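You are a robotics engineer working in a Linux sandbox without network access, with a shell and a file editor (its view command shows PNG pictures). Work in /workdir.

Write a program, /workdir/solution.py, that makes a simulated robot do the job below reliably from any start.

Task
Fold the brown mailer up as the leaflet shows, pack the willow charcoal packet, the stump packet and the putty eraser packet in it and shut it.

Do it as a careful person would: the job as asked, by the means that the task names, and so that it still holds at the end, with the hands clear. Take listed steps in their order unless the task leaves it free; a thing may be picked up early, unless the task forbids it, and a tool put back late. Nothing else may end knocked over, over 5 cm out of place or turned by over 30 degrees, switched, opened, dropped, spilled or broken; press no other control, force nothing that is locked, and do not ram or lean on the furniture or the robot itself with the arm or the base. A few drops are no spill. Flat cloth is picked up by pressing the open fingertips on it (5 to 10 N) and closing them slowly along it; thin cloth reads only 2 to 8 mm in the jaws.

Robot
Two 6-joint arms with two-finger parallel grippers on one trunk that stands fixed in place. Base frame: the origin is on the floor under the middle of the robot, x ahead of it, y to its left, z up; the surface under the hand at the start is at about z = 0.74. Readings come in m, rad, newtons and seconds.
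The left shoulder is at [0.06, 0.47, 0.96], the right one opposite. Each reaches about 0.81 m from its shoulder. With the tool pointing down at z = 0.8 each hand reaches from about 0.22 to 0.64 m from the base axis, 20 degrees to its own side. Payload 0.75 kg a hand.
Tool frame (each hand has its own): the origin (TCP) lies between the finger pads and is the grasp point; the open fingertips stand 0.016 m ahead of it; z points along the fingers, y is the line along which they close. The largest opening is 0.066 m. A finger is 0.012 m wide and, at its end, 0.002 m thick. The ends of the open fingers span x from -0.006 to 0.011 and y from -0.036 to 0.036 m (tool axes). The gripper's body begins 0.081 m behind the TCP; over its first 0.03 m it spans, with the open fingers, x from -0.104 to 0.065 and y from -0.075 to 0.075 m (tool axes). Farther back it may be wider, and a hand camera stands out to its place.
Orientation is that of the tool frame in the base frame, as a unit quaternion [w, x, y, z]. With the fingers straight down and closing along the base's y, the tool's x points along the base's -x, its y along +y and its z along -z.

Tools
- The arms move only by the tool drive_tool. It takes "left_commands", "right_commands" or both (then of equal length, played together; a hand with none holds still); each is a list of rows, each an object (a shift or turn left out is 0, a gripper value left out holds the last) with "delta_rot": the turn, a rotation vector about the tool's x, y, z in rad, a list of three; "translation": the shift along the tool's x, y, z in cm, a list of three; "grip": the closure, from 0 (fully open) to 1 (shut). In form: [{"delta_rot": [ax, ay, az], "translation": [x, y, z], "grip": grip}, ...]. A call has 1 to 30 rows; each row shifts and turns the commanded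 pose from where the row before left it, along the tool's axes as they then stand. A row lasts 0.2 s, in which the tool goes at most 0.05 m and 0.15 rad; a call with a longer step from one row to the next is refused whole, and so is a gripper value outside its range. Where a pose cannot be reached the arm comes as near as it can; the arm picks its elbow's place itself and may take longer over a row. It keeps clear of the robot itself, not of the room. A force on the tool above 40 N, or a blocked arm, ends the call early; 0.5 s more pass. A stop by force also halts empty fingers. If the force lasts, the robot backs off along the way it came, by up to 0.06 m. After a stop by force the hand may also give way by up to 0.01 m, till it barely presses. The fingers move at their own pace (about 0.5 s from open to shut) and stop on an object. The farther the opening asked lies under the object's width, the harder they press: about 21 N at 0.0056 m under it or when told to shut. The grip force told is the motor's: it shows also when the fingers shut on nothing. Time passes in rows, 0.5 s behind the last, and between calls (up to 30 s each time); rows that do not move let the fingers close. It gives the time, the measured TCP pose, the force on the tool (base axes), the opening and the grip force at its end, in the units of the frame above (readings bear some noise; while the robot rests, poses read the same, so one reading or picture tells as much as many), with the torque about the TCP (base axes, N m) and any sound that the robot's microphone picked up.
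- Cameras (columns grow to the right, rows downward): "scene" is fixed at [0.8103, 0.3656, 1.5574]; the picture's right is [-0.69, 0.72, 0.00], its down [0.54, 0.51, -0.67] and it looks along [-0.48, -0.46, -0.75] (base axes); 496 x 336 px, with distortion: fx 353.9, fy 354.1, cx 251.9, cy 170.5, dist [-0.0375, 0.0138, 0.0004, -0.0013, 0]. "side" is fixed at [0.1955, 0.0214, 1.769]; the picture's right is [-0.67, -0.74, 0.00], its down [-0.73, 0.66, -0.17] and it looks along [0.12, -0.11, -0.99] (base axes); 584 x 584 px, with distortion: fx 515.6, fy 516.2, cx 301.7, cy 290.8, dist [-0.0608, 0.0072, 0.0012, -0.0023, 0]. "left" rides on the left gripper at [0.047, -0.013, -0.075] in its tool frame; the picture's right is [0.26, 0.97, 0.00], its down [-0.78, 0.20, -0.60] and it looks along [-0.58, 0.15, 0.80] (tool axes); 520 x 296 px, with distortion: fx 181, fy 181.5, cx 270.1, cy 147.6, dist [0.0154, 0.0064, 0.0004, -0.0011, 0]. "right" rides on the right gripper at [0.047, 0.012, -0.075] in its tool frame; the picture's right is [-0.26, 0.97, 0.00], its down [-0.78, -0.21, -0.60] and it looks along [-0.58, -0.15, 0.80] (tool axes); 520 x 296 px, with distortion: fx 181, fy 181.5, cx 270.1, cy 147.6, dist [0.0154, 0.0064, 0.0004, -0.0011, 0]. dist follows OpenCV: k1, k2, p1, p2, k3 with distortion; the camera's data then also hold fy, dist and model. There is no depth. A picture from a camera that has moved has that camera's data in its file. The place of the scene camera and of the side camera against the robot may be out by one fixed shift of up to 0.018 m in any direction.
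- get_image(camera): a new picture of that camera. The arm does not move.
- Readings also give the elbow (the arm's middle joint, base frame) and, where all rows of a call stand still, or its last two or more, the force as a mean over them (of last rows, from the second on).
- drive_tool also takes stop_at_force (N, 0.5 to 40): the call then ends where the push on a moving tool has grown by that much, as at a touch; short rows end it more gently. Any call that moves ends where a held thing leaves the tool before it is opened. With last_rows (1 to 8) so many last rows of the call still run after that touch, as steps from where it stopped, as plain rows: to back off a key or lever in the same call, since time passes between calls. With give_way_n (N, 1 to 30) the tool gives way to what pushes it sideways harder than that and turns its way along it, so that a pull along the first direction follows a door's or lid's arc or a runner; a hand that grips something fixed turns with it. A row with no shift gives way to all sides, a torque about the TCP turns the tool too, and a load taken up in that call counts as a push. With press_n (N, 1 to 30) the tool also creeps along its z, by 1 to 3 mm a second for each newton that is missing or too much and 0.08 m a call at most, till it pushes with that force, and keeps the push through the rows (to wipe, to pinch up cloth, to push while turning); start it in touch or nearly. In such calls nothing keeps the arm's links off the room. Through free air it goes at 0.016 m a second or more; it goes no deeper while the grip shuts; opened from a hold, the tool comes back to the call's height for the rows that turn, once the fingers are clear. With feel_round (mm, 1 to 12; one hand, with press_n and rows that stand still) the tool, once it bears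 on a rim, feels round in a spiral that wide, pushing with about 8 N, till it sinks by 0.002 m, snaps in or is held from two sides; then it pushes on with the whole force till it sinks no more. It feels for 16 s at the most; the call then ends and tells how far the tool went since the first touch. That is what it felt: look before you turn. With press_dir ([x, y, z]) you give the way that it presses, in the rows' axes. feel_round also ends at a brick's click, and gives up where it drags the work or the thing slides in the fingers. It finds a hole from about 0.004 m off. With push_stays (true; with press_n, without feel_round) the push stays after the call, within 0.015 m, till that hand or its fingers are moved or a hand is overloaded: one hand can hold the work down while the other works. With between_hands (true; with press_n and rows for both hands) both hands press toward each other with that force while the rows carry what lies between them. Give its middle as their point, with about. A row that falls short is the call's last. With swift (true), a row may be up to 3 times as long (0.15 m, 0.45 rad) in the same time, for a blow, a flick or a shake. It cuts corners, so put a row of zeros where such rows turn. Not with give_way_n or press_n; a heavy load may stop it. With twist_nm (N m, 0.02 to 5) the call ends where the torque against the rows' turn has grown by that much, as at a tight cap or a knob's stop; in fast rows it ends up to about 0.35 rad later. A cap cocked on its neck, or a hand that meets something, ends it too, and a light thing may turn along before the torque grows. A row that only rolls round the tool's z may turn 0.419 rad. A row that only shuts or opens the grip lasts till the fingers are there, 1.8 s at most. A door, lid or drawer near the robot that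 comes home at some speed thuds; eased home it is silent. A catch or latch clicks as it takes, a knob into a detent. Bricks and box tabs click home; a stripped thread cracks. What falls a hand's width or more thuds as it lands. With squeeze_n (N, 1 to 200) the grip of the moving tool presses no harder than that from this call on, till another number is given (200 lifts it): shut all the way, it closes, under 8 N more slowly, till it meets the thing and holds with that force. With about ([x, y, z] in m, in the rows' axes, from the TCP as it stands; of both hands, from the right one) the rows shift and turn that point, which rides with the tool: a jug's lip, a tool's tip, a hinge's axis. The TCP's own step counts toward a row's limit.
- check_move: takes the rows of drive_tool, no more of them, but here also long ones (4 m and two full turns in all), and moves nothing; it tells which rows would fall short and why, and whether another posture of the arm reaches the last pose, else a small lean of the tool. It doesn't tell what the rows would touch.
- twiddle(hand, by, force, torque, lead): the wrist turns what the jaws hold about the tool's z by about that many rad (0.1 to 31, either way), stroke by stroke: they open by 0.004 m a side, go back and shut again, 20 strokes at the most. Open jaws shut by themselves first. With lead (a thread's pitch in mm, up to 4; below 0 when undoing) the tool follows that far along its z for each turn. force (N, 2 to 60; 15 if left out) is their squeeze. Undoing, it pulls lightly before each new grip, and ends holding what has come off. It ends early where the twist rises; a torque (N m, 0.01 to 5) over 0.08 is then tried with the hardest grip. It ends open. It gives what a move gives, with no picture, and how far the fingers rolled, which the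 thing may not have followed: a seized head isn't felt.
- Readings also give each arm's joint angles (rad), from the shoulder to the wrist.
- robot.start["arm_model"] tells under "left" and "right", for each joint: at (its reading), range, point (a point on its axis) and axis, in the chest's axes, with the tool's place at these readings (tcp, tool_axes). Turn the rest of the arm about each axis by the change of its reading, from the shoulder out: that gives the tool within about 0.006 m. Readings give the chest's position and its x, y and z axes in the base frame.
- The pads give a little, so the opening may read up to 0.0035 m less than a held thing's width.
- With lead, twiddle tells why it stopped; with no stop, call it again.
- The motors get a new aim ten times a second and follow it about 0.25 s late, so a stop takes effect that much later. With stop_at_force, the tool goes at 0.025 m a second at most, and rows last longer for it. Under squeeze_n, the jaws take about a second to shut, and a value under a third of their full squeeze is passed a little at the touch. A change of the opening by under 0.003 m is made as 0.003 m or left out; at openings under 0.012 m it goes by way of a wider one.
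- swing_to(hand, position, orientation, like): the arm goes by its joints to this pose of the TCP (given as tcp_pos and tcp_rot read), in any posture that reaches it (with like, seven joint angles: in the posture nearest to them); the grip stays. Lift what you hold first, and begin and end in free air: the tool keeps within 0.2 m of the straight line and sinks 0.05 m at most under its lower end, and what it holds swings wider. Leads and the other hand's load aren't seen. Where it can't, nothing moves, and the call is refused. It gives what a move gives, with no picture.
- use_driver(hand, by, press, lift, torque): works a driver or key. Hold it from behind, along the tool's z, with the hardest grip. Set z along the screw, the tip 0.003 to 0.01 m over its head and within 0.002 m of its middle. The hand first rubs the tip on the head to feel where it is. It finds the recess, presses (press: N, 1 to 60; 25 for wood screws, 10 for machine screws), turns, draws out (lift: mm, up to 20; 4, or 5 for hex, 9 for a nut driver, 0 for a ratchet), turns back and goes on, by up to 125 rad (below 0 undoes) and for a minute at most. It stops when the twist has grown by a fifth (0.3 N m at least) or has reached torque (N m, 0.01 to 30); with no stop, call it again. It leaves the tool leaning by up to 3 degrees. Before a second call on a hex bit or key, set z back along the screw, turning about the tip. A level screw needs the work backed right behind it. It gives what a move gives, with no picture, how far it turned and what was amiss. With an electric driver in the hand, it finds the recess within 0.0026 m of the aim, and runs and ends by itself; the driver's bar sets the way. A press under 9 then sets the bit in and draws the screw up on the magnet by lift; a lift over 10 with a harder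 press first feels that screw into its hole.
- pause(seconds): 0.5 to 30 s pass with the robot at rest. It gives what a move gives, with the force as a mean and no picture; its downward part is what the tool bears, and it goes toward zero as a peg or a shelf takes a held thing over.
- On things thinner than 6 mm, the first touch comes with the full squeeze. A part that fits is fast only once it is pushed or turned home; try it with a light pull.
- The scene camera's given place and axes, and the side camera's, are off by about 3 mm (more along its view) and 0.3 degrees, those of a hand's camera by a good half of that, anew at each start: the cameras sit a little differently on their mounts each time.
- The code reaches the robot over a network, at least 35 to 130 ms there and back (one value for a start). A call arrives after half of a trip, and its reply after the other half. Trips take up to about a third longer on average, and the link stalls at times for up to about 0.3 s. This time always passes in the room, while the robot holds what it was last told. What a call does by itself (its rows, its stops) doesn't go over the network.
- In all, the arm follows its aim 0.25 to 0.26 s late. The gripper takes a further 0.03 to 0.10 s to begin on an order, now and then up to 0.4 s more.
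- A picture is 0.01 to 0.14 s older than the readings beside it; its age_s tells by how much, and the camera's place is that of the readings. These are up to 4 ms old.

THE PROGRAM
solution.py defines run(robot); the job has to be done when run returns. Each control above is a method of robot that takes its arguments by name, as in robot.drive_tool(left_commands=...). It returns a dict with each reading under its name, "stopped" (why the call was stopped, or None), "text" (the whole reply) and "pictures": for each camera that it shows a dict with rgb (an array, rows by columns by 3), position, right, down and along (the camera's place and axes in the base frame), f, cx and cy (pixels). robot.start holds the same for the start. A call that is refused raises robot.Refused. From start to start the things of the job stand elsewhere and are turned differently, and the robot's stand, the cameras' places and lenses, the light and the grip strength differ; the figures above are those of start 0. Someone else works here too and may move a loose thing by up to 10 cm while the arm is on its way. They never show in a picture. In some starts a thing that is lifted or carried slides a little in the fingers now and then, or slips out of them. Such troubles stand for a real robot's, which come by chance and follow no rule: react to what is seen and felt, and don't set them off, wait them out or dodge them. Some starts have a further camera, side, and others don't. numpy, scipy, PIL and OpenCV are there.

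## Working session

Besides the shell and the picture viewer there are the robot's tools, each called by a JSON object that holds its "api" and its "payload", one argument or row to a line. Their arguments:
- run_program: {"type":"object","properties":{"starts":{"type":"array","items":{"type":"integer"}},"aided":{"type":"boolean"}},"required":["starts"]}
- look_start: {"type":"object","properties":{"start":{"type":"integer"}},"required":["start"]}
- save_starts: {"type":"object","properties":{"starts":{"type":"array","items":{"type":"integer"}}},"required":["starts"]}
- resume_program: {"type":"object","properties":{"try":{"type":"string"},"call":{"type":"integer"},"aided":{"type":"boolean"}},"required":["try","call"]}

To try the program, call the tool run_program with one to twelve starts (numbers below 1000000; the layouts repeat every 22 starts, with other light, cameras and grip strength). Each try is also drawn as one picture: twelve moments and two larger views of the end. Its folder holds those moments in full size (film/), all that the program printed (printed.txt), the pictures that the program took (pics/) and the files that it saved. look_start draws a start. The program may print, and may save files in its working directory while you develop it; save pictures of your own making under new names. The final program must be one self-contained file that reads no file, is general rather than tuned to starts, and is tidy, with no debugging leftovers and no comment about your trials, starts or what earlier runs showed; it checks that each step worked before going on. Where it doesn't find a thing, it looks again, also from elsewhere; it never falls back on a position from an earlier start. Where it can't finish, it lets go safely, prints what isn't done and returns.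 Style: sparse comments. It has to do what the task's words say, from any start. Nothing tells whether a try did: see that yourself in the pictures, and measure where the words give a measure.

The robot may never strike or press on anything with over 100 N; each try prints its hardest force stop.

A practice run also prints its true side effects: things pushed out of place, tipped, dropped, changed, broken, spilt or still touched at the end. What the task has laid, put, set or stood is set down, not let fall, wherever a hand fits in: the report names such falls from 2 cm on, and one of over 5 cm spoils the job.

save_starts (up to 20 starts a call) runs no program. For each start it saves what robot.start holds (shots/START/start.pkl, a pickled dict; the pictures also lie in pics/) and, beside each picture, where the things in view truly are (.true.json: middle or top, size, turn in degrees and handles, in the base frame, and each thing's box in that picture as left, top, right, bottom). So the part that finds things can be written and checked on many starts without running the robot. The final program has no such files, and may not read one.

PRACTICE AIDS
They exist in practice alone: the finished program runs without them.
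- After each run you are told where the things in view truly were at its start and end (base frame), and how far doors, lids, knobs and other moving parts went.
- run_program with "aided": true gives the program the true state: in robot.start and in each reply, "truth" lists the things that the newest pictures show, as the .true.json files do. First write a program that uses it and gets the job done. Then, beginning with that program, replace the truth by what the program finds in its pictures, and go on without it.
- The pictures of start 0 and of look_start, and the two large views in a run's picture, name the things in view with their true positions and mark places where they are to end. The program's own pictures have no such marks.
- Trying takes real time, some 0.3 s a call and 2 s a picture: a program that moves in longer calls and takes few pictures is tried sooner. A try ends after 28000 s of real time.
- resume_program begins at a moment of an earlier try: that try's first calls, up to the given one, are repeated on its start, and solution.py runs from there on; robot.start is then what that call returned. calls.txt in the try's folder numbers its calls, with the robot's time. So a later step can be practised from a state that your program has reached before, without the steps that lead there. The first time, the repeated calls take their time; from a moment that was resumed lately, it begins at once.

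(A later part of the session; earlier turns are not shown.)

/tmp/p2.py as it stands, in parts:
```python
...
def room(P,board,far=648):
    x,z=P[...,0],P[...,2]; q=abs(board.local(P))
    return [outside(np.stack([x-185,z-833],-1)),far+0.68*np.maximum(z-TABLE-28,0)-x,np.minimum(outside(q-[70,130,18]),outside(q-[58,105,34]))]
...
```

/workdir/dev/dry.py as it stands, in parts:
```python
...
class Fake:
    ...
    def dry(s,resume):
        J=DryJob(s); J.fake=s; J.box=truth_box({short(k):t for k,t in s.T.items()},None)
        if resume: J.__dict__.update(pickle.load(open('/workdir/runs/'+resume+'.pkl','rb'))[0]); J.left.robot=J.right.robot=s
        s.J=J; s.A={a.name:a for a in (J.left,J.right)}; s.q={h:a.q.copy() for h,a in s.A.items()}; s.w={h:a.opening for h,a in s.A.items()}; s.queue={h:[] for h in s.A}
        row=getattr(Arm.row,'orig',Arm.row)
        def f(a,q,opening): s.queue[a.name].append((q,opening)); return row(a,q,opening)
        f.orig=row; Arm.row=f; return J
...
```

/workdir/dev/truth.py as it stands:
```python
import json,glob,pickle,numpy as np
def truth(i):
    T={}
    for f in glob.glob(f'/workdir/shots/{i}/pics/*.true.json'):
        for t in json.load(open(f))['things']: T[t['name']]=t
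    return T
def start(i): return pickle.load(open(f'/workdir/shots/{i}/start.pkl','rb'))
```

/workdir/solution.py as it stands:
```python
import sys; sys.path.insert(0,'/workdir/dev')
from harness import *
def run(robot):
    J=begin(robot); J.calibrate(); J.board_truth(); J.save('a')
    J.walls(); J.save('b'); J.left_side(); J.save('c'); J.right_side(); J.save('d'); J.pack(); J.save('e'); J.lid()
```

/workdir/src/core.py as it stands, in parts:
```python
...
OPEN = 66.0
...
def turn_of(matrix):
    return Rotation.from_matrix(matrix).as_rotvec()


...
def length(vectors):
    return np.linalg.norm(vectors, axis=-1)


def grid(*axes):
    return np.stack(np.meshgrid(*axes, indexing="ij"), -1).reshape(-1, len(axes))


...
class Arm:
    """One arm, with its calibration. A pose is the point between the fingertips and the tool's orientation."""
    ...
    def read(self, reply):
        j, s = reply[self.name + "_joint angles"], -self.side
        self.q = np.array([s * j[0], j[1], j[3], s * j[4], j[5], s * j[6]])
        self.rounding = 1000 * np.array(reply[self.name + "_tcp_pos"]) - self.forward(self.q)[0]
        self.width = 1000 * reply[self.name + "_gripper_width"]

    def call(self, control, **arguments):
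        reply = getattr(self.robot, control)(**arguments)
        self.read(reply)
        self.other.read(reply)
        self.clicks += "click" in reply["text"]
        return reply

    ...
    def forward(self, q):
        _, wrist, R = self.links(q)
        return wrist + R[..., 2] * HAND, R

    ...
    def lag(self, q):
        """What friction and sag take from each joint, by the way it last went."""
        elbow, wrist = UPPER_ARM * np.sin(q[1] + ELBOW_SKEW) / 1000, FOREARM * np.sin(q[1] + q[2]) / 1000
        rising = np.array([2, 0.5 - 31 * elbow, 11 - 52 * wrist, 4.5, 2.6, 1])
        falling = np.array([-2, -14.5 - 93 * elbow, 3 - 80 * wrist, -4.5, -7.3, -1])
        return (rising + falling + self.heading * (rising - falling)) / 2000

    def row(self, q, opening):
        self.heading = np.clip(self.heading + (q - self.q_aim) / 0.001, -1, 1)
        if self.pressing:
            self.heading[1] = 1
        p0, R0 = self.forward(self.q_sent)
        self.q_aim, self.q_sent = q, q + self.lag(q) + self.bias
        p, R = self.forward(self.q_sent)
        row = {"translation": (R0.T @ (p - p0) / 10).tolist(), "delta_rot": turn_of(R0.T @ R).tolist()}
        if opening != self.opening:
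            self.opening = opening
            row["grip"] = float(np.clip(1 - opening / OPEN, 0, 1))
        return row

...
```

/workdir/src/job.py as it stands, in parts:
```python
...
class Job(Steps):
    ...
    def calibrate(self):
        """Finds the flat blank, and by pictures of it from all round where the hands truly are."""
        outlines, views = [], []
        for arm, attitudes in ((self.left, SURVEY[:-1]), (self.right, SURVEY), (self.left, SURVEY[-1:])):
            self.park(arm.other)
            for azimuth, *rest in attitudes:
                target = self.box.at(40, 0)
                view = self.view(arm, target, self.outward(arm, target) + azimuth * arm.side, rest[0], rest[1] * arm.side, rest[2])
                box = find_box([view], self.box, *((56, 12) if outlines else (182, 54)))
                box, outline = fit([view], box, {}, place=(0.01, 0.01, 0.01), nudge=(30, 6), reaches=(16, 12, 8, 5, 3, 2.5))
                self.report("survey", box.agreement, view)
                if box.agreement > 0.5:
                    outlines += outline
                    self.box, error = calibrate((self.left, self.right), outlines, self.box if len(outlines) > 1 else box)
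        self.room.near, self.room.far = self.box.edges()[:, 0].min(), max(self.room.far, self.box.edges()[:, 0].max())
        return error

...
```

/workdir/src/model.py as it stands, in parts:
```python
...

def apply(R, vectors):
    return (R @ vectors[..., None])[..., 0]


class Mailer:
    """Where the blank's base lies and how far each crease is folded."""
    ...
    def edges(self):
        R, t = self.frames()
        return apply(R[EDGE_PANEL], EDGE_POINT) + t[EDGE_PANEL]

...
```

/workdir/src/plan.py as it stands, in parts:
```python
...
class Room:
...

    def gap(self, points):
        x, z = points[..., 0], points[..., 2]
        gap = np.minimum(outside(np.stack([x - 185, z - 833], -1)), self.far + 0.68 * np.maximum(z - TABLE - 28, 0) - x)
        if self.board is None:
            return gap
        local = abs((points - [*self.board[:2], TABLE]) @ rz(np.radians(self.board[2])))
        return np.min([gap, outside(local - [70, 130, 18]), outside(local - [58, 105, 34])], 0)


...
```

```bash
cd /workdir; cat src/see.py; cat dev/dry.py dev/log.sh
```

```text
from model import *


def sample(image, pixels, outside=0.0):
    return map_coordinates(image, [pixels[..., 1], pixels[..., 0]], order=1, cval=outside)


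class View:
    """A wrist camera's picture, without distortion and with both hands marked."""

    def __init__(self, arm, picture):
        self.arm, self.q = arm, arm.q.copy()
        self.focal = np.array([picture["f"], picture.get("fy", picture["f"])], float)
        self.centre = np.array([picture["cx"], picture["cy"]], float)
        K = np.array([[self.focal[0], 0, self.centre[0]], [0, self.focal[1], self.centre[1]], [0, 0, 1]])
        rgb, lens = np.asarray(picture["rgb"], np.float32), np.array(picture.get("dist", np.zeros(5)), float)
        rgb, framed = cv2.undistort(rgb, K, lens), cv2.undistort(np.ones_like(rgb[..., 0]), K, lens)
        self.colour = np.log(gaussian_filter(rgb, (0.7, 0.7, 0)) + 10)
        self.warmth, self.light = self.colour[..., 0] - self.colour[..., 2], self.colour.mean(2)
        p, R = arm.forward(self.q)
        axes = Rotation.from_matrix(np.array([picture["right"], picture["down"], picture["along"]]).T).as_matrix()
        self.mount = (1000 * np.array(picture["position"]) - p) @ R, R.T @ axes
        self.free = self.without_hands(np.uint8(framed > 0.99))
        neutral = np.percentile(self.warmth[self.free > 0], 25)
        self.card = np.clip((self.warmth - neutral - 0.19) / 0.07, -1, 1) * self.free
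        self.spots = 4 * np.argwhere(self.free[::4, ::4])[:, ::-1]

    def camera(self, nudge=np.zeros(6)):
        arm = self.arm
        p, R = arm.forward(self.q + arm.offsets)
        R_camera = R @ self.mount[1] @ turn(np.radians(arm.mount[3:] + nudge[3:]))
        return p + arm.shift + R @ (self.mount[0] + arm.mount[:3]) + nudge[:3], R_camera

    def project(self, points, camera=None):
        p, R = camera or self.camera()
        x = (points - p) @ R
        return x[..., :2] / np.maximum(x[..., 2:], 1) * self.focal + self.centre

    def rays(self, pixels, camera):
        return np.c_[(pixels - self.centre) / self.focal, np.ones(len(pixels))] @ camera[1].T

    def without_hands(self, free):
        camera, other = self.camera(), self.arm.other
        for arm, parts in ((self.arm, fingers(self.arm.width)), (other, fingers(other.width) + other.body)):
            p, R = arm.now()
            for part in parts:
                points = part @ R.T + p
                points = points[(points - camera[0]) @ camera[1][:, 2] > 12]
                if len(points) > 2:
                    cv2.fillConvexPoly(free, cv2.convexHull(np.int32(self.project(points, camera))), 0)
        return cv2.erode(free, np.ones((5, 5)), borderValue=0).astype(np.float32)


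def search(views, maps, points, weights, places):
    """The place (x, y, yaw) at which a pattern of points best agrees with the maps, and its score."""
    scores = np.zeros(len(places))
    for i in range(0, len(places), 2000):
        some = places[i:i + 2000]
        world = points @ rz(-np.radians(some[:, 2])) + np.c_[some[:, :2], np.full(len(some), TABLE)][:, None]
        for view, image in zip(views, maps):
            pixels = np.clip(view.project(world) + 0.5, 0, np.array(image.shape[::-1]) - 1).astype(int)
            scores[i:i + 2000] += image[pixels[..., 1], pixels[..., 0]] @ weights
    return places[scores.argmax()], scores.max()


def around(place, reach, step, turn_reach, turn_step):
    shifts = np.arange(-reach, reach + step / 2, step)
    return place + grid(shifts, shifts, np.arange(-turn_reach, turn_reach + turn_step / 2, turn_step))


def find_box(views, box, reach, turn_reach):
    points, maps = box.local(box.surface(18)), [view.card for view in views]
    place = search(views, maps, points, np.ones(len(points)), around(box.place, reach, 14, turn_reach, 6))[0]
    return box.moved(search(views, maps, points, np.ones(len(points)), around(place, 12, 4, 6, 2))[0])


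class Outline:
    """The mailer's edges that a view should show."""

    def __init__(self, view, box, camera):
        self.view = view
        R, t = box.frames()
        faces, R = R[:, :, 2], R[EDGE_PANEL]
        points, outward, face = apply(R, EDGE_POINT) + t[EDGE_PANEL], apply(R, EDGE_NORMAL), R[:, :, 2]
        pixels = view.project(points, camera)
        along = view.project(points + np.cross(face, outward), camera) - pixels
        normals = along[:, ::-1] * [1, -1] / np.maximum(length(along), 1e-6)[:, None]

        def across(way):
            return np.sign(((view.project(points + way, camera) - pixels) * normals).sum(1))[:, None]

        normals = normals * across(outward)
        inside = box.hit(camera[0], view.rays(pixels - 2 * normals, camera))[0]
        beyond, depth = box.hit(camera[0], view.rays(pixels + 3 * normals, camera))
        flush = (abs((faces[beyond] * face).sum(1)) > cos(25)) & (abs(depth - (points - camera[0]) @ camera[1][:, 2]) < 10)
        shown = (inside == EDGE_PANEL) & ((beyond < 0) | ~flush) & (sample(view.free, pixels) > 0.99)
        self.panel, self.local = EDGE_PANEL[shown], (EDGE_POINT + across(face) * UP * CARD / 2)[shown]
        self.normals, self.outer, self.span = normals[shown], beyond[shown] < 0, length(along[shown])
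        self.pixels = view.project(self.points(box), camera)

    def points(self, box):
        R, t = box.frames()
        return apply(R[self.panel], self.local) + t[self.panel]

    def match(self, reach):
        """For each edge point, how far along its normal the picture has an edge, and how clear that is (0 to 1)."""
        steps = np.arange(-reach - 1.5, reach + 1.6, 0.5)
        line = self.pixels[:, None] + steps[:, None] * self.normals[:, None]
        warmth, light, free = (sample(image, line) for image in (self.view.warmth, self.view.light, self.view.free))
        contrast = np.where(self.outer[:, None], (warmth[:, :-4] - warmth[:, 4:]) / 0.16, abs(light[:, :-4] - light[:, 4:]) / 0.25)
        contrast *= free[:, :-4] * free[:, 4:] > 0.99
        steps, i = steps[2:-2], np.arange(len(line))
        peaks = (contrast[:, 1:-1] >= contrast[:, :-2]) & (contrast[:, 1:-1] > contrast[:, 2:])
        k = 1 + (peaks * np.minimum(contrast[:, 1:-1], 1.5) * np.exp(-0.5 * (steps[1:-1] / reach) ** 2)).argmax(1)
        before, at, after = contrast[i, k - 1], contrast[i, k], contrast[i, k + 1]
        fine = np.clip((after - before) / (4 * at - 2 * before - 2 * after + 1e-9), -0.5, 0.5)
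        return steps[k] + fine / 2, peaks[i, k - 1] * np.clip(2 * at - 0.6, 0, 1)


def fit(views, box, spread, place=(8, 8, 4), nudge=(0.4, 0.08), reaches=(12, 8, 5, 3, 2.5)):
    """Fits the mailer to the edges in the views. The numbers tell how far off the angles, the place and each camera may be."""
    names = list(spread)
    sigma = np.r_[place, list(spread.values()), np.tile(np.repeat(nudge, 3), len(views))]
    x, n = np.zeros(len(sigma)), 3 + len(names)

    def state(x):
        angles = {name: box.angles[name] + change for name, change in zip(names, x[3:])}
        return box.moved(box.place + x[:3]).folded(angles), [v.camera(d) for v, d in zip(views, x[n:].reshape(-1, 6))]

    def drawn(x):
        model, cameras = state(x)
        return np.concatenate([(o.view.project(o.points(model), c) * o.normals).sum(1) for o, c in zip(outlines, cameras)])

    for reach in reaches:
        model, cameras = state(x)
        outlines = [Outline(view, model, camera) for view, camera in zip(views, cameras)]
        matches = [outline.match(reach) for outline in outlines]
        offsets, clear = np.concatenate(matches, axis=1)
        trust = clear * np.concatenate([np.where(o.outer, 1, 0.4) * np.minimum(o.span / 0.6, 1) for o in outlines])
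        here = drawn(x)
        J = np.array([(drawn(x + step) - here) / 0.05 for step in 0.05 * np.eye(len(x))]).T
        change = np.zeros(len(x))
        for scale in (reach / 2, reach / 3, reach / 4, reach / 4):
            weights = trust / (1 + ((J @ change - offsets) / scale) ** 2) / max(1, reach / 3) ** 2
            H = J.T @ (J * weights[:, None]) + np.diag(sigma ** -2.0)
            change = np.linalg.solve(H, J.T @ (weights * offsets) - x / sigma ** 2)
        x = x + change
    good = (abs(J @ change - offsets) < 1.2) & (clear > 0)
    outer = np.concatenate([o.outer for o in outlines])
    for outline, (offsets, clear) in zip(outlines, matches):
        outline.seen, outline.clear = outline.pixels + offsets[:, None] * outline.normals, clear
    model = state(x)[0]
    model.agreement = good[outer].sum() / (outer.sum() + 20)
    model.doubt = dict(zip(names, np.sqrt(np.diag(np.linalg.inv(H)))[3:]))
    return model, outlines


def calibrate(arms, outlines, box):
    """Fits joint offsets, shoulder shifts, camera mounts and the place of the flat blank to all its outlines so far."""
    sigma = np.r_[np.radians([1.5, 1, 1, 4, 4, 4]), 10, 10, 4, 1.6, 1.6, 1.6, 0.16, 0.16, 0.16]
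    points = [box.local(outline.points(box)) for outline in outlines]

    def errors(x):
        for arm, values in zip(arms, x[3:].reshape(2, -1) * sigma):
            arm.offsets, arm.shift, arm.mount = np.split(values, [6, 9])
        model = box.moved(x[:3])
        return [((o.view.project(p @ model.axes.T + model.at(0, 0)) - o.seen) * o.normals).sum(1)[o.clear > 0.5]
                for o, p in zip(outlines, points)]

    def cost(x):
        e = np.concatenate(errors(x))
        return np.r_[e / (1 + (e / 0.7) ** 2) ** 0.25, x[3:]]

    x = np.concatenate([box.place] + [np.r_[arm.offsets, arm.shift, arm.mount] / sigma for arm in arms])
    x = least_squares(cost, x, method="lm", max_nfev=12 * len(x)).x
    return box.moved(x[:3]), max(np.median(abs(e)) for e in errors(x))


def evidence(views, box):
    """How well this state of the mailer explains the brown areas and the edges in the views."""
    score = 0
    for view in views:
        camera = view.camera()
        covered = box.hit(camera[0], view.rays(view.spots, camera))[0] >= 0
        outline = Outline(view, box, camera)
        offsets, clear = outline.match(3)
        score += 2 * view.card[view.spots[covered, 1], view.spots[covered, 0]].sum()
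        score += 5 * outline.span @ (clear * np.exp(-(offsets / 2.5) ** 2) - 0.35)
    return score


def locate(views, box, loose):
    """The mailer near box as the views show it; loose gives the range for each crease that may be anywhere."""
    spread = {name: 6 if name in loose else 3 for name, angle in box.angles.items() if name in loose or abs(angle) > 3}
    found = []
    for start in (box, find_box(views, box, 28, 12)):
        model = fit(views, start, spread)[0]
        for name, (low, high) in loose.items():
            options = [model.folded({name: angle}) for angle in np.arange(low, high + 1, 5)]
            model = max([model] + options, key=partial(evidence, views))
        angles = {name: model.angles[name] for name in loose}
        found.append(fit(views, box.moved(model.place).folded(angles), spread, reaches=(8, 5, 3, 2.5))[0])
    return max(found, key=partial(evidence, views))


def plate(half_length, half_width, height, step):
    """Points on a rectangle and on a band round it, with weights that reward the first and punish the second."""
    inside = block((2 - half_length, half_length - 2), (2 - half_width, half_width - 2), step=step)
    band = block((-half_length - step, half_length + step), (-half_width - step, half_width + step), step=step)
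    band = band[(abs(band) - [half_length, half_width]).max(1) > step / 2]
    points = np.vstack([inside, band])
    return np.c_[points, np.full(len(points), height)], np.r_[np.ones(len(inside)), -np.ones(len(band))]
"kinematic dry run with clearances: python3 dev/dry.py START [script] [-v]"
import sys,os,pickle,runpy,inspect; sys.path[:0]=['/workdir/src','/workdir/dev']
from harness import *
from truth import truth
KD=cKDTree
def boxpts(x,y,z,st=7):
    g=[np.linspace(a,b,max(2,int(abs(b-a)/st)+1)) for a,b in (x,y,z)]; G=np.stack(np.meshgrid(*g,indexing='ij'),-1)
    m=np.zeros(G.shape[:3],bool); m[[0,-1]]=m[:,[0,-1]]=m[:,:,[0,-1]]=True; return G[m]
def body(side):
    B={'rail':boxpts((-35,25),(-75,75),(-97,-130)),'motor':boxpts((-32,32),(-36,36),(-130,-230),10),'lump':boxpts((-110,-55),(-25,25),(-100,-165)),'cam':boxpts((30,65),(-13*side-18,-13*side+18),(-88,-118))}
    return np.vstack(list(B.values()))-[4,0,0],sum([[k]*len(v) for k,v in B.items()],[])
BODY={'left':body(1),'right':body(-1)}
def fing(w):
    o=[]
    for b in np.r_[0:97:4]:
        x0,x1=-3-0.275*b,11+0.26*b; y0,y1=w/2+0.07*b,w/2+np.interp(b,[0,50,75,97],[2,22,26,30])
        o+=[(x-4,s*y,-b) for x in np.linspace(x0,x1,5) for y in (y0,y1) for s in (1,-1)]
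    return np.array(o)
def links(a,q): e,w,_=a.links(q); return np.vstack([np.linspace(a.shoulder,e,15),np.linspace(e,w,20)])
class DryJob(Job):
    def report(s,tag,*a):
        if tag!='survey': s.fake.say.append((tag,*a))
    def snap(s,arm): return None
    def save(s,n): pass
    def board_truth(s): t=s.fake.T['stump packet']; s.room.board=np.array([*(1000*np.array(t['centre'][:2])),t['yaw']])
    def calibrate(s):
        for arm,att in ((s.left,SURVEY[:-1]),(s.right,SURVEY),(s.left,SURVEY[-1:])):
            s.park(arm.other)
            for az,*r in att: t=s.box.at(40,0); s.view(arm,t,s.outward(arm,t)+az*arm.side,r[0],r[1]*arm.side,r[2])
        s.room.near,s.room.far=s.box.edges()[:,0].min(),max(s.room.far,s.box.edges()[:,0].max())
    def find_packet(s,name):
        R=s.right; c=np.r_[s.room.board[:2],770]; s.view(R,c,s.outward(R,c),0,0,300); t=s.fake.T[name+' packet']; return 1000*np.array(t['centre']),t['yaw']
def still(views,box,loose): box.agreement=1; box.doubt=dict.fromkeys(PANELS,1); return box
job.locate=still
class Fake:
    class Refused(Exception): pass
    def __init__(s,i):
        s.start=pickle.load(open(f'/workdir/shots/{i}/start.pkl','rb')); s.T=truth(i); s.t=0; s.rep={}; s.key=None; s.say=[]
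    def dry(s,resume):
        J=DryJob(s); J.fake=s; J.box=truth_box({short(k):t for k,t in s.T.items()},None)
        if resume: J.__dict__.update(pickle.load(open('/workdir/runs/'+resume+'.pkl','rb'))[0]); J.left.robot=J.right.robot=s
        s.J=J; s.A={a.name:a for a in (J.left,J.right)}; s.q={h:a.q.copy() for h,a in s.A.items()}; s.w={h:a.opening for h,a in s.A.items()}; s.queue={h:[] for h in s.A}
        row=getattr(Arm.row,'orig',Arm.row)
        def f(a,q,opening): s.queue[a.name].append((q,opening)); return row(a,q,opening)
        f.orig=row; Arm.row=f; return J
    def out(s):
        o={'text':'','stopped':None,'t':s.t}
        for h,a in s.A.items():
            q=s.q[h]; g=-a.side; o[h+'_joint angles']=[g*q[0],q[1],0,q[2],g*q[3],q[4],g*q[5]]; o[h+'_tcp_pos']=a.forward(q)[0]/1000; o[h+'_contact_force']=[0,0,0]; o[h+'_gripper_width']=max(s.w[h],s.grasp(h))/1000
        return o
    def grasp(s,h):
        st=[f.function for f in inspect.stack(0)]
        return 45 if 'pinch_ear' in st else 39 if 'pick' in st or 'put' in st else 3
    def pause(s,seconds): s.t+=seconds; return s.out()
    def cloud(s,h):
        p,R=s.A[h].pose(s.q[h]); return BODY[h][0]@R.T+p,fing(s.w[h])@R.T+p,links(s.A[h],s.q[h])
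    def put(s,k,v,info=''):
        r=s.rep.setdefault(s.key,{})
        if k not in r or v<r[k][0]: r[k]=(v,info)
    def drive_tool(s,**k):
        st=[(f.function,f.lineno) for f in inspect.stack(0) if f.filename.endswith(('steps.py','job.py'))]
        s.key=(st[-1][1],'/'.join(f for f,_ in st[::-1])); travel=st[0][0]=='travel'
        box=s.J.box; tree=KD(box.surface(4)); room=s.J.room
        for h in s.A:
            for r in k.get(h+'_commands',[]):
                assert np.linalg.norm(r['translation'])<=5 and np.linalg.norm(r['delta_rot'])<=0.15,('long row',s.key,r)
            if not s.queue[h]: continue
            o='left' if h=='right' else 'right'; ob,of,ol=s.cloud(o); t1,t2=KD(np.vstack([ob,of])),KD(ol)
            for q,w in s.queue[h]:
                s.q[h]=q.copy(); s.w[h]=float(w); s.t+=0.2; b,f,l=s.cloud(h); bf=np.vstack([b,f]); N=BODY[h][1]; at=box.local(s.A[h].pose(q)[0]).round(); u=dict(distance_upper_bound=100)
                s.put('hand',min(t1.query(bf[::3],**u)[0].min(),t2.query(bf[::5],**u)[0].min()-40,t1.query(l,**u)[0].min()-40,t2.query(l)[0].min()-80),at)
                s.put('room',room.gap(bf).min(),bf[room.gap(bf).argmin()].round()); s.put('wrist',room.gap(l[15:]).min()-35,at)
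                if travel or '-v' in sys.argv:
                    s.put('table',b[:,2].min()-TABLE,N[b[:,2].argmin()]); d=tree.query(b,distance_upper_bound=15)[0]; s.put('card>'+N[d.argmin()],d.min(),at)
                if travel: s.put('card>finger',tree.query(f,distance_upper_bound=15)[0].min(),at)
            s.queue[h]=[]
        s.t+=0.7
        return s.out()
    def report(s,lim=10):
        print(' ; '.join(' '.join('%.0f'%x if isinstance(x,(float,int)) else str(x.round().astype(int)) if hasattr(x,'round') else x[:6] for x in t[1:]) for t in s.say))
        for k,r in s.rep.items():
            t=[f'{n} {v:.0f} {i}' for n,(v,i) in r.items() if v<lim]
            if t: print('   ',k[0],k[1],'|','; '.join(t))
        print('    time %.0f'%s.t)
if __name__=='__main__':
    os.makedirs('/tmp/dry',exist_ok=True); os.chdir('/tmp/dry'); a=[x for x in sys.argv[2:] if x[0]!='-']
    for i in sys.argv[1].split(','):
        F=Fake(int(i)); print('start',i)
        try: runpy.run_path(a[0] if a else '/workdir/solution.py')['run'](F)
        except Trouble as e: print('TROUBLE',e,F.key)
        finally: F.report()
cd /workdir; d=$(ls -d runs/*_start* | tail -1); echo $d; cat $d/log.txt | sed -E 's/ (Lfe|Lbe|Rfe|Rbe|Louter|Router|Ltop|Rtop|Linner|Rinner)=[0-9]+\??//g'
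```

```bash
cd /workdir; python3 - <<'E'
import re
s=open('src/job.py').read()
s=s.replace("""        self.room.near, self.room.far = self.box.edges()[:, 0].min(), max(self.room.far, self.box.edges()[:, 0].max())
""","""        self.room.measure(self.box)
""")
open('src/job.py','w').write(s)
s=open('src/plan.py').read()
s=s.replace("""    def gap(self, points):""","""    def measure(self, blank):
        x = blank.edges()[:, 0]
        self.near, self.far = x.min(), max(self.far, x.min() + 450, x.max() + 25)

    def gap(self, points):""")
open('src/plan.py','w').write(s)
s=open('dev/dry.py').read()
s=s.replace("s.room.near,s.room.far=s.box.edges()[:,0].min(),max(s.room.far,s.box.edges()[:,0].max())","s.room.measure(s.box)")
open('dev/dry.py','w').write(s)
E
python3 dev/dry.py 6,3
```

```text
start 6
[348 292 -14] 14 ; [348 292 -14] 14 ; [390 148   0] 15 ; [390 148   0] 15 ; [390 148   0] 25 ; [390 148   0] 25 ; [390 148   0] 15 ; [376 112   0] 16 ; [376 112   0] 15 ; [376 112   0] 14 ; [376 112   0] 19 ; [376 112   0] 25 ; [376  94  -7] 18 ; willow 10 ; stump 10 ; putty  10 ; [376  94  -7] 20
    196 pack/pick | room -12 [ 443. -273.  762.]
    time 1049
start 3
[362 256 -14] 14 ; [362 256 -14] 14 ; [390 148   0] 15 ; [390 148   0] 25 ; [390 148   0] 25 ; [390 148   0] 15 ; [376 112   0] 16 ; [376 112   0] 15 ; [348 148   0] 18 ; [376 112   0] 19 ; [376 112   0] 25 ; [376  94  -7] 18 ; willow 10 ; stump 10 ; putty  10 ; [376  94  -7] 20
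    196 pack/pick | room -12 [ 416. -267.  762.]
    time 1042
```

{"api": "run_program", "payload": {
  "starts": [6],
  "aided": true
}}

```text
start 6: the program crashed; ended at 0 s after 0 calls; force stops 0; side effects: none; picture: runs/070_start6/film.png
truly, at the start (base frame, m): brown mailer middle [0.311, 0.045, 0.741], turned -90.0 degrees; willow charcoal packet middle [0.506, -0.397, 0.766], turned -151.0 degrees; brown mailer inside top [0.315, 0.045, 0.743], turned -90.0 degrees; stump packet middle [0.464, -0.323, 0.766], turned -151.0 degrees; putty eraser packet middle [0.422, -0.249, 0.766], turned -151.0 degrees; brown mailer front wall middle [0.229, 0.045, 0.741], turned to 0.0 degrees (shut 90.0, open 0.0); brown mailer right front ear middle [0.23, -0.063, 0.741], turned to -0.0 degrees (shut 90.0, open 0.0); brown mailer right outer wall middle [0.311, -0.075, 0.741], turned to -0.0 degrees (shut 90.0, open 0.0); brown mailer right wall top middle [0.311, -0.11, 0.741], turned to -0.0 degrees (shut 90.0, open 0.0); brown mailer back wall middle [0.395, 0.044, 0.741], turned to -0.0 degrees (shut 90.0, open 0.0); brown mailer right back ear middle [0.393, -0.063, 0.741], turned to 0.0 degrees (shut 90.0, open 0.0); brown mailer right inner wall middle [0.311, -0.144, 0.741], turned to -0.0 degrees (shut 90.0, open 0.0); brown mailer left front ear middle [0.23, 0.152, 0.741], turned to -0.0 degrees (shut 90.0, open 0.0); brown mailer left outer wall middle [0.311, 0.165, 0.741], turned to -0.0 degrees (shut 90.0, open 0.0); brown mailer left back ear middle [0.393, 0.152, 0.741], turned to 0.0 degrees (shut 90.0, open 0.0); brown mailer lid middle [0.476, 0.044, 0.741], turned to -0.0 degrees (shut 90.0, open 0.0)
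truly, at the end (base frame, m): brown mailer middle [0.311, 0.045, 0.741], turned -90.0 degrees; willow charcoal packet middle [0.506, -0.397, 0.766], turned -151.0 degrees; brown mailer inside top [0.315, 0.045, 0.743], turned -90.0 degrees; stump packet middle [0.464, -0.323, 0.766], turned -151.0 degrees; putty eraser packet middle [0.422, -0.249, 0.766], turned -151.0 degrees; brown mailer front wall middle [0.229, 0.045, 0.741], turned to 0.0 degrees (shut 90.0, open 0.0); brown mailer right front ear middle [0.23, -0.063, 0.741], turned to -0.0 degrees (shut 90.0, open 0.0); brown mailer right outer wall middle [0.311, -0.075, 0.741], turned to -0.0 degrees (shut 90.0, open 0.0); brown mailer right wall top middle [0.311, -0.11, 0.741], turned to -0.0 degrees (shut 90.0, open 0.0); brown mailer back wall middle [0.395, 0.044, 0.741], turned to -0.0 degrees (shut 90.0, open 0.0); brown mailer right back ear middle [0.393, -0.063, 0.741], turned to 0.0 degrees (shut 90.0, open 0.0); brown mailer right inner wall middle [0.311, -0.144, 0.741], turned to -0.0 degrees (shut 90.0, open 0.0); brown mailer left front ear middle [0.23, 0.152, 0.741], turned to -0.0 degrees (shut 90.0, open 0.0); brown mailer left outer wall middle [0.311, 0.165, 0.741], turned to -0.0 degrees (shut 90.0, open 0.0); brown mailer left back ear middle [0.393, 0.152, 0.741], turned to 0.0 degrees (shut 90.0, open 0.0); brown mailer lid middle [0.476, 0.044, 0.741], turned to -0.0 degrees (shut 90.0, open 0.0)
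truly, parts that move: brown mailer front wall turns from 90 (shut) to 0 (open) degrees: 0 at the start, 0 to 0 on the way, 0 at the end; brown mailer right front ear turns from 90 (shut) to 0 (open) degrees: -0 at the start, -0 to -0 on the way, -0 at the end; brown mailer right outer wall turns from 90 (shut) to 0 (open) degrees: -0 at the start, -0 to -0 on the way, -0 at the end; brown mailer right wall top turns from 90 (shut) to 0 (open) degrees: -0 at the start, -0 to -0 on the way, -0 at the end; brown mailer back wall turns from 90 (shut) to 0 (open) degrees: -0 at the start, -0 to -0 on the way, -0 at the end; brown mailer right back ear turns from 90 (shut) to 0 (open) degrees: 0 at the start, 0 to 0 on the way, 0 at the end; brown mailer right inner wall turns from 90 (shut) to 0 (open) degrees: -0 at the start, -0 to -0 on the way, -0 at the end; brown mailer left front ear turns from 90 (shut) to 0 (open) degrees: -0 at the start, -0 to -0 on the way, -0 at the end
Traceback (most recent call last):
  File "solution.py", line 4, in run
    J=begin(robot); J.calibrate(); J.board_truth(); J.save('a')
  File "/workdir/dev/harness.py", line 100, in begin
    if hasattr(robot,'dry'): return robot.dry(resume)
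                                    ~~~~~~~~~^^^^^^^^
TypeError: Robot.__getattr__.<locals>.call() takes 0 positional arguments but 1 was given
```

```bash
cd /workdir; sed -i "s/if hasattr(robot,'dry'): return/if type(robot).__name__=='Fake': return/" dev/harness.py
```

```text
(no output)
```

{"api": "run_program", "payload": {
  "starts": [6],
  "aided": true
}}

```text
start 6: the program crashed; ended at 26 s after 18 calls; force stops 0; side effects: none; picture: runs/071_start6/film.png
truly, at the start (base frame, m): brown mailer middle [0.311, 0.045, 0.741], turned -90.0 degrees; willow charcoal packet middle [0.506, -0.397, 0.766], turned -151.0 degrees; brown mailer inside top [0.315, 0.045, 0.743], turned -90.0 degrees; stump packet middle [0.464, -0.323, 0.766], turned -151.0 degrees; putty eraser packet middle [0.422, -0.249, 0.766], turned -151.0 degrees; brown mailer front wall middle [0.229, 0.045, 0.741], turned to 0.0 degrees (shut 90.0, open 0.0); brown mailer right front ear middle [0.23, -0.063, 0.741], turned to -0.0 degrees (shut 90.0, open 0.0); brown mailer right outer wall middle [0.311, -0.075, 0.741], turned to -0.0 degrees (shut 90.0, open 0.0); brown mailer right wall top middle [0.311, -0.11, 0.741], turned to -0.0 degrees (shut 90.0, open 0.0); brown mailer back wall middle [0.395, 0.044, 0.741], turned to -0.0 degrees (shut 90.0, open 0.0); brown mailer right back ear middle [0.393, -0.063, 0.741], turned to 0.0 degrees (shut 90.0, open 0.0); brown mailer right inner wall middle [0.311, -0.144, 0.741], turned to -0.0 degrees (shut 90.0, open 0.0); brown mailer left front ear middle [0.23, 0.152, 0.741], turned to -0.0 degrees (shut 90.0, open 0.0); brown mailer left outer wall middle [0.311, 0.165, 0.741], turned to -0.0 degrees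 (shut 90.0, open 0.0); brown mailer left back ear middle [0.393, 0.152, 0.741], turned to 0.0 degrees (shut 90.0, open 0.0); brown mailer lid middle [0.476, 0.044, 0.741], turned to -0.0 degrees (shut 90.0, open 0.0)
truly, at the end (base frame, m): brown mailer middle [0.311, 0.045, 0.741], turned -90.0 degrees; willow charcoal packet middle [0.506, -0.397, 0.766], turned -151.0 degrees; brown mailer inside top [0.315, 0.045, 0.743], turned -90.0 degrees; stump packet middle [0.464, -0.323, 0.766], turned -151.0 degrees; putty eraser packet middle [0.422, -0.249, 0.766], turned -151.0 degrees; brown mailer front wall middle [0.229, 0.045, 0.741], turned to 0.0 degrees (shut 90.0, open 0.0); brown mailer right front ear middle [0.23, -0.063, 0.741], turned to -0.0 degrees (shut 90.0, open 0.0); brown mailer left front ear middle [0.23, 0.152, 0.741], turned to -0.0 degrees (shut 90.0, open 0.0); brown mailer right outer wall middle [0.311, -0.075, 0.741], turned to -0.0 degrees (shut 90.0, open 0.0); brown mailer left outer wall middle [0.311, 0.165, 0.741], turned to -0.0 degrees (shut 90.0, open 0.0); brown mailer back wall middle [0.395, 0.044, 0.741], turned to -0.0 degrees (shut 90.0, open 0.0); brown mailer right wall top middle [0.311, -0.11, 0.741], turned to -0.0 degrees (shut 90.0, open 0.0); brown mailer left wall top middle [0.312, 0.199, 0.741], turned to -0.0 degrees (shut 90.0, open 0.0); brown mailer right back ear middle [0.393, -0.063, 0.741], turned to 0.0 degrees (shut 90.0, open 0.0); brown mailer left back ear middle [0.393, 0.152, 0.741], turned to 0.0 degrees (shut 90.0, open 0.0); brown mailer right inner wall middle [0.311, -0.144, 0.741], turned to -0.0 degrees (shut 90.0, open 0.0)
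truly, parts that move: brown mailer front wall turns from 90 (shut) to 0 (open) degrees: 0 at the start, 0 to 0 on the way, 0 at the end; brown mailer right front ear turns from 90 (shut) to 0 (open) degrees: -0 at the start, -0 to -0 on the way, -0 at the end; brown mailer right outer wall turns from 90 (shut) to 0 (open) degrees: -0 at the start, -0 to -0 on the way, -0 at the end; brown mailer right wall top turns from 90 (shut) to 0 (open) degrees: -0 at the start, -0 to -0 on the way, -0 at the end; brown mailer back wall turns from 90 (shut) to 0 (open) degrees: -0 at the start, -0 to -0 on the way, -0 at the end; brown mailer right back ear turns from 90 (shut) to 0 (open) degrees: 0 at the start, 0 to 0 on the way, 0 at the end; brown mailer right inner wall turns from 90 (shut) to 0 (open) degrees: -0 at the start, -0 to -0 on the way, -0 at the end; brown mailer left front ear turns from 90 (shut) to 0 (open) degrees: -0 at the start, -0 to -0 on the way, -0 at the end
Traceback (most recent call last):
  File "solution.py", line 4, in run
    J=begin(robot); J.calibrate(); J.board_truth(); J.save('a')
                    ~~~~~~~~~~~^^
  File "/workdir/dev/harness.py", line 67, in calibrate
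    e=super().calibrate(); S=s.true(('scene',),s.spy.truth)
  File "/workdir/src/job.py", line 75, in calibrate
    view = self.view(arm, target, self.outward(arm, target) + azimuth * arm.side, rest[0], rest[1] * arm.side, rest[2])
  File "/workdir/src/job.py", line 61, in view
    self.travel(arm, (p, R), OPEN)
    ~~~~~~~~~~~^^^^^^^^^^^^^^^^^^^
  File "/workdir/src/job.py", line 45, in travel
    arm.drive(min(routes, key=lambda route: route[0])[1], opening)
    ~~~~~~~~~^^^^^^^^^^^^^^^^^^^^^^^^^^^^^^^^^^^^^^^^^^^^^^^^^^^^^
  File "/workdir/src/core.py", line 196, in drive
    reply = self.call("drive_tool", **{self.name + "_commands": rows}, **options)
  File "/workdir/src/core.py", line 105, in call
    reply = getattr(self.robot, control)(**arguments)
  File "/workdir/dev/harness.py", line 23, in f
    o=getattr(s.r,name)(**k); s.n+=1
Refused: row 1 steps farther than a row can; nothing moved
```

```bash
cd /workdir; cat $(ls -d runs/*_start* | tail -1)/log.txt | cut -c1-260
```

```text
survey 0.87
survey 0.83
survey 0.81
survey 0.84
```

```bash
cd /workdir; python3 - <<'E'
s=open('src/core.py').read()
old=s[s.index("    def row(self, q, opening):"):s.index("            reply = self.call(\"drive_tool\"")]
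new='''    def rows(self, q, opening):
        """The rows that bring the joints to q: one, or two where one would be too long."""
        self.heading = np.clip(self.heading + (q - self.q_aim) / 0.001, -1, 1)
        if self.pressing:
            self.heading[1] = 1
        start, self.q_aim, self.q_sent = self.q_sent, q, q + self.lag(q) + self.bias
        for count in (2, 3):
            p, R = self.forward(np.linspace(start, self.q_sent, count))
            back = np.swapaxes(R[:-1], 1, 2)
            shifts, turns = apply(back, np.diff(p, axis=0)), turn_of(back @ R[1:])
            if length(shifts).max() < 49 and length(turns).max() < 0.148:
                break
        rows = [{"translation": (shift / 10).tolist(), "delta_rot": twist.tolist()} for shift, twist in zip(shifts, turns)]
        if opening != self.opening:
            self.opening = opening
            rows[0]["grip"] = float(np.clip(1 - opening / OPEN, 0, 1))
        return rows

    def drive(self, joints, opening=None, **options):
        ahead = list(zip(joints, np.broadcast_to(self.opening if opening is None else opening, len(joints))))
        while ahead:
            rows = []
            while ahead and len(rows) < 29:
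                rows += self.rows(*ahead.pop(0))
'''
s=s.replace(old,new)
s=s.replace('''def grid(*axes):''','''def apply(R, vectors):
    return (R @ vectors[..., None])[..., 0]


def grid(*axes):''')
open('src/core.py','w').write(s)
s=open('src/model.py').read()
s=s.replace('''def apply(R, vectors):
    return (R @ vectors[..., None])[..., 0]


''','')
open('src/model.py','w').write(s)
s=open('dev/dry.py').read()
s=s.replace("getattr(Arm.row,'orig',Arm.row)","getattr(Arm.rows,'orig',Arm.rows)").replace("Arm.row=f","Arm.rows=f")
open('dev/dry.py','w').write(s)
E
python3 dev/dry.py 6
```

```text
start 6
[348 292 -14] 14 ; [348 292 -14] 14 ; [390 148   0] 15 ; [390 148   0] 15 ; [390 148   0] 25 ; [390 148   0] 25 ; [390 148   0] 15 ; [376 112   0] 16 ; [376 112   0] 15 ; [376 112   0] 14 ; [376 112   0] 19 ; [376 112   0] 25 ; [376  94  -7] 18 ; willow 10 ; stump 10 ; putty  10 ; [376  94  -7] 20
    196 pack/pick | room -12 [ 443. -273.  762.]
    time 1049
```

{"api": "run_program", "payload": {
  "starts": [6],
  "aided": true
}}

```text
start 6: the program crashed; ended at 457 s after 294 calls; force stops 0; side effects: none; picture: runs/072_start6/film.png
truly, at the start (base frame, m): brown mailer middle [0.311, 0.045, 0.741], turned -90.0 degrees; willow charcoal packet middle [0.506, -0.397, 0.766], turned -151.0 degrees; brown mailer inside top [0.315, 0.045, 0.743], turned -90.0 degrees; stump packet middle [0.464, -0.323, 0.766], turned -151.0 degrees; putty eraser packet middle [0.422, -0.249, 0.766], turned -151.0 degrees; brown mailer front wall middle [0.229, 0.045, 0.741], turned to 0.0 degrees (shut 90.0, open 0.0); brown mailer right front ear middle [0.23, -0.063, 0.741], turned to -0.0 degrees (shut 90.0, open 0.0); brown mailer right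 outer wall middle [0.311, -0.075, 0.741], turned to -0.0 degrees (shut 90.0, open 0.0); brown mailer right wall top middle [0.311, -0.11, 0.741], turned to -0.0 degrees (shut 90.0, open 0.0); brown mailer back wall middle [0.395, 0.044, 0.741], turned to -0.0 degrees (shut 90.0, open 0.0); brown mailer right back ear middle [0.393, -0.063, 0.741], turned to 0.0 degrees (shut 90.0, open 0.0); brown mailer right inner wall middle [0.311, -0.144, 0.741], turned to -0.0 degrees (shut 90.0, open 0.0); brown mailer left front ear middle [0.23, 0.152, 0.741], turned to -0.0 degrees (shut 90.0, open 0.0); brown mailer left outer wall middle [0.311, 0.165, 0.741], turned to -0.0 degrees (shut 90.0, open 0.0); brown mailer left back ear middle [0.393, 0.152, 0.741], turned to 0.0 degrees (shut 90.0, open 0.0); brown mailer lid middle [0.476, 0.044, 0.741], turned to -0.0 degrees (shut 90.0, open 0.0)
truly, at the end (base frame, m): brown mailer middle [0.431, 0.242, 0.765], turned -96.0 degrees; willow charcoal packet middle [0.506, -0.397, 0.766], turned -151.0 degrees; brown mailer inside top [0.435, 0.242, 0.764], turned -96.0 degrees; stump packet middle [0.464, -0.323, 0.766], turned -151.0 degrees; putty eraser packet middle [0.422, -0.249, 0.766], turned -151.0 degrees; brown mailer right front ear middle [0.384, 0.139, 0.816], turned to -5.2 degrees (shut 90.0, open 0.0); brown mailer left front ear middle [0.407, 0.353, 0.815], turned to 1.1 degrees (shut 90.0, open 0.0); brown mailer front wall middle [0.397, 0.246, 0.816], turned to 86.4 degrees (shut 90.0, open 0.0); brown mailer right outer wall middle [0.419, 0.123, 0.765], turned to 0.1 degrees (shut 90.0, open 0.0); brown mailer right wall top middle [0.416, 0.088, 0.765], turned to 0.5 degrees (shut 90.0, open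 0.0); brown mailer right inner wall middle [0.413, 0.054, 0.765], turned to 0.3 degrees (shut 90.0, open 0.0); brown mailer left outer wall middle [0.443, 0.362, 0.766], turned to 2.4 degrees (shut 90.0, open 0.0); brown mailer left wall top middle [0.447, 0.396, 0.767], turned to 0.8 degrees (shut 90.0, open 0.0); brown mailer left inner wall middle [0.451, 0.43, 0.769], turned to 0.2 degrees (shut 90.0, open 0.0); brown mailer right back ear middle [0.496, 0.128, 0.742], turned to 0.2 degrees (shut 90.0, open 0.0); brown mailer left back ear middle [0.517, 0.34, 0.75], turned to 21.9 degrees (shut 90.0, open 0.0)
truly, parts that move: brown mailer front wall turns from 90 (shut) to 0 (open) degrees: 0 at the start, -0.1 to 144.6 on the way, 86.4 at the end; brown mailer right front ear turns from 90 (shut) to 0 (open) degrees: -0 at the start, -18.4 to -0 on the way, -5.2 at the end; brown mailer right outer wall turns from 90 (shut) to 0 (open) degrees: -0 at the start, -0.3 to 0.5 on the way, 0.1 at the end; brown mailer right wall top turns from 90 (shut) to 0 (open) degrees: -0 at the start, -0 to 0.5 on the way, 0.5 at the end; brown mailer back wall turns from 90 (shut) to 0 (open) degrees: -0 at the start, -0.1 to 74.2 on the way, 26.2 at the end; brown mailer right back ear turns from 90 (shut) to 0 (open) degrees: 0 at the start, 0 to 0.3 on the way, 0.2 at the end; brown mailer right inner wall turns from 90 (shut) to 0 (open) degrees: -0 at the start, -0 to 0.3 on the way, 0.3 at the end; brown mailer left front ear turns from 90 (shut) to 0 (open) degrees: -0 at the start, -21.8 to 48.2 on the way, 1.1 at the end
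Traceback (most recent call last):
  File "solution.py", line 5, in run
    J.walls(); J.save('b'); J.left_side(); J.save('c'); J.right_side(); J.save('d'); J.pack(); J.save('e'); J.lid()
                            ~~~~~~~~~~~^^
  File "/workdir/src/job.py", line 153, in left_side
    self.hold(R, "back")
    ~~~~~~~~~^^^^^^^^^^^
  File "/workdir/src/steps.py", line 137, in hold
    self.travel(arm, (p - R[:, 2] * (depth + 20) + UP * 50, R), 44)
    ~~~~~~~~~~~^^^^^^^^^^^^^^^^^^^^^^^^^^^^^^^^^^^^^^^^^^^^^^^^^^^^
  File "/workdir/src/job.py", line 38, in travel
    joints = arm.arc(ends[0] + via + ends[1] + [pose])
  File "/workdir/src/core.py", line 234, in arc
    q = self.joints(*pose)
  File "/workdir/src/core.py", line 173, in joints
    raise Trouble(f"the {self.name} arm cannot reach {np.round(p)}")
core.Trouble: the right arm cannot reach [548.  51. 828.]
```

```bash
cd /workdir; cat $(ls -d runs/*_start* | tail -1)/log.txt | cut -c1-260
```

```text
survey 0.86
survey 0.82
survey 0.82
survey 0.85
survey 0.83
survey 0.79
survey 0.86
survey 0.82
survey 0.79
survey 0.85
survey 0.83
survey 0.80
survey 0.81
survey 0.84
CAL err 0.43 box [318.3  37.   -0.9] true [311.2  44.8  -0.2] left [-0.7  0.8 -1.   0.1 -3.2 -2.6] [-1.3 -2.5 -0.1] [ 1.8 -1.8 -0.8] right [ 0.2  0.1  0.1 -4.8  1.1 -1.1] [ 1.4  2.5 -2. ] [ 1.6  0.5 -2.6]
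SAVED a call 53
station [348. 274. -14.] 12.27
look l #72 t105 (346 239 -13.6)  z 1 tilt 0 | err [ 1.2  0.2 -0.1] ag 0.84  cpu 0.2
station [348. 274. -14.] 12.27
look l #90 t123 (351 265 -15.1)  z 1 tilt 0 | err [ 1.4  0.4 -0.1] ag 0.86  cpu 0.2
station [350.9 265.  -15.1] 11.49
    down #98 (351 265 -15.1)  tips [ 76.5 137.   -0.8] [76.3 71.3  3.5] w 65.9 err [ 0.3 -0.3 -0.5] F [-9.0, 2.8, 5.7]
    squeezed #105 (349 260 -16.2)  tips [ 77.4 134.6  -1.4] [78.3 94.5  1.2] w 40.2 err [3.1 3.2 2.8] F [-6.7, 4.0, 9.5]
    45 #108 (349 260 -16.4) Lbe=48 tips [ 77.8 118.6  34.1] [78.5 90.3  6.1] w 39.8 err [ 0.6 -1.9  2.6] F [-9.0, 5.1, 9.2]
look l #115 t148 (349 260 -16.3) Lbe=20 z 1 tilt 0 | err [ 1.   1.2 -0.1] ag 0.83  cpu 0.4
    down #123 (349 260 -16.3) Lbe=20 tips [-76.5 137.2  -0.1] [-76.3  71.4   4. ] w 65.9 err [-0.4 -0.3  0.1] F [3.6, 0.2, 5.6]
    squeezed #130 (349 255 -15.3) Lbe=20 tips [-76.  135.   -0.8] [-76.2  91.    1.9] w 44.1 err [-0.4  2.8  3.5] F [-5.8, 4.8, 25.9]
    45 #133 (349 255 -15.4) Lfe=48 Lbe=20 tips [-75.9 118.6  34.4] [-76.2  87.6   3.7] w 43.7 err [ 0.3 -2.2  2.9] F [-2.4, 1.9, 17.7]
look l #140 t173 (348 254 -14.8) Lfe=20 Lbe=20 z 1 tilt 0 | err [ 1.5  1.3 -0.1] ag 0.83  cpu 0.5
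    ear held #152 (345 238 -15.4) Lfe=19 Lbe=42 | l at [ 80.8 117.2  25.8] err [ 2.8 -1.9  6.4] w 2.0
    wall up #155 (352 239 -15.7) back=74 Lfe=19 Lbe=45 | l at [ 33.8 116.7  35.5] err [3.  1.  3.1] w 2.3
look l #164 t196 (348 239 -13.9) back=31 Lfe=19 Lbe=22 z -0 tilt 0 | err [ 0.9  1.6 -0.2] ag 0.76  cpu 0.8
    ear held #178 (348 232 -12.6) back=27 Lfe=45 Lbe=22 | l at [-77.  109.2  21.1] err [-0.1 -0.8  1.7] w 2.0
    wall up #181 (347 232 -13.2) front=42 back=27 Lfe=44 Lbe=22 | l at [-57.2 109.3  32.9] err [-0.6 -0.3  0.8] w 2.0
look l #190 t217 (357 227 -12.1) front=18 back=27 Lfe=21 Lbe=22 z 25 tilt 27 | err [-5.7  5.5 -1. ] ag 0.27 front+43 back+5 Lfe+23 cpu 0.7
    over #208 (353 228 -12.3) front=18 back=27 Lfe=21 Lbe=22 | l at [ 31.5 107.6  27.3] err [2.1 2.2 1.1] w 0.0
look l #217 t252 (357 227 -12.0) front=18 back=27 Lfe=21 Lbe=22 z 25 tilt 27 | err [-7.   3.1 -0.6] ag 0.70 back-27 cpu 0.9
    over #234 (380 227 6.1) front=145 back=27 Lfe=-18 Lbe=22 Louter=4 Rfe=-18 | l at [-15.7 106.   30.1] err [-1.1 -4.7  3.9] w 2.0
look l #243 t309 (378 224 -1.3) front=87 back=27 Lbe=22 Louter=2 Rfe=-8 z 24 tilt 26 | err [10.1  3.7 -1.4] ag 0.25 front-7 Lfe-11 Rfe+8 cpu 0.9
SAVED b call 244
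station [390. 166. -35.] 16.52
look l #259 t326 (411 247 2.6) front=86 back=27 Lbe=22 Louter=2 Rfe=-5 z 24 tilt 27 | err [ 15.2 -76.1 -54. ] ag 0.09 back+3 cpu 0.3
look l #265 t330 (411 247 2.6) front=86 back=27 Lbe=22? Louter=2 Rfe=-5 z 24 tilt 27 | err [-6.9  2.5  0.3] ag 0.17 front-8 cpu 0.3
    ear #278 (444 232 -6.0) front=86 back=26 Lbe=22 Louter=2 Rfe=-5 | l at [-70.9  60.6  22. ] err [ 1.1 -0.8  4.8] w 0.0 | r at [-125.9  -92.1   30.6] err [-2.5 -2.3 -9.3] w 0.0
look l #293 t456 (445 232 -6.5) front=86 back=27? Lbe=22 Louter=2 Rfe=-5 z 24 tilt 26 | err [14.3  5.4  8.6] ag 0.11 Lfe+8 cpu 0.7
```

```bash
cd /workdir; ls runs/072_start6/pics | head -80 | tr '\n' ' '; cat dev/mont.py; grep -n "raise_wall" -A28 old/steps.py | head -60
```

```text
000_left.json 000_left.png 000_right.json 000_right.png 000_scene.json 000_scene.png 000_side.json 000_side.png 005_left.json 005_left.png 009_left.json 009_left.png 016_left.json 016_left.png 020_left.json 020_left.png 023_left.json 023_left.png 027_left.json 027_left.png 034_right.json 034_right.png 037_right.json 037_right.png 041_right.json 041_right.png 047_right.json 047_right.png 050_right.json 050_right.png 054_right.json 054_right.png 058_right.json 058_right.png 064_left.json 064_left.png 065_scene.json 065_scene.png 087_left.json 087_left.png 088_scene.json 088_scene.png 107_left.json 107_left.png 108_scene.json 108_scene.png 116_left.json 116_left.png 124_left.json 124_left.png 127_left.json 127_left.png 135_left.json 135_left.png 136_scene.json 136_scene.png 143_left.json 143_left.png 151_left.json 151_left.png 155_left.json 155_left.png 162_left.json 162_left.png 163_scene.json 163_scene.png 174_scene.json 174_scene.png 177_scene.json 177_scene.png 186_left.json 186_left.png 187_scene.json 187_scene.png 200_scene.json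 200_scene.png 203_scene.json 203_scene.png 212_left.json 212_left.png import sys,cv2,numpy as np
def mont(files,out,cols=4,scale=1.0,labels=None):
    ims=[cv2.imread(f) if isinstance(f,str) else f for f in files]
    ims=[cv2.resize(i,None,fx=scale,fy=scale,interpolation=cv2.INTER_AREA if scale<1 else cv2.INTER_CUBIC) for i in ims]
    h=max(i.shape[0] for i in ims); w=max(i.shape[1] for i in ims)
    rows=(len(ims)+cols-1)//cols
    M=np.zeros((rows*h,cols*w,3),np.uint8)
    for k,i in enumerate(ims):
        r,c=divmod(k,cols); M[r*h:r*h+i.shape[0],c*w:c*w+i.shape[1]]=i
        lab=labels[k] if labels else (files[k].split('/')[-1] if isinstance(files[k],str) else str(k))
        cv2.putText(M,str(lab),(c*w+3,r*h+14),0,0.45,(0,255,255),1)
    cv2.imwrite(out,M)
if __name__=='__main__':
    mont(sys.argv[4:],sys.argv[1],int(sys.argv[2]),float(sys.argv[3]))grep: old/steps.py: No such file or directory
```

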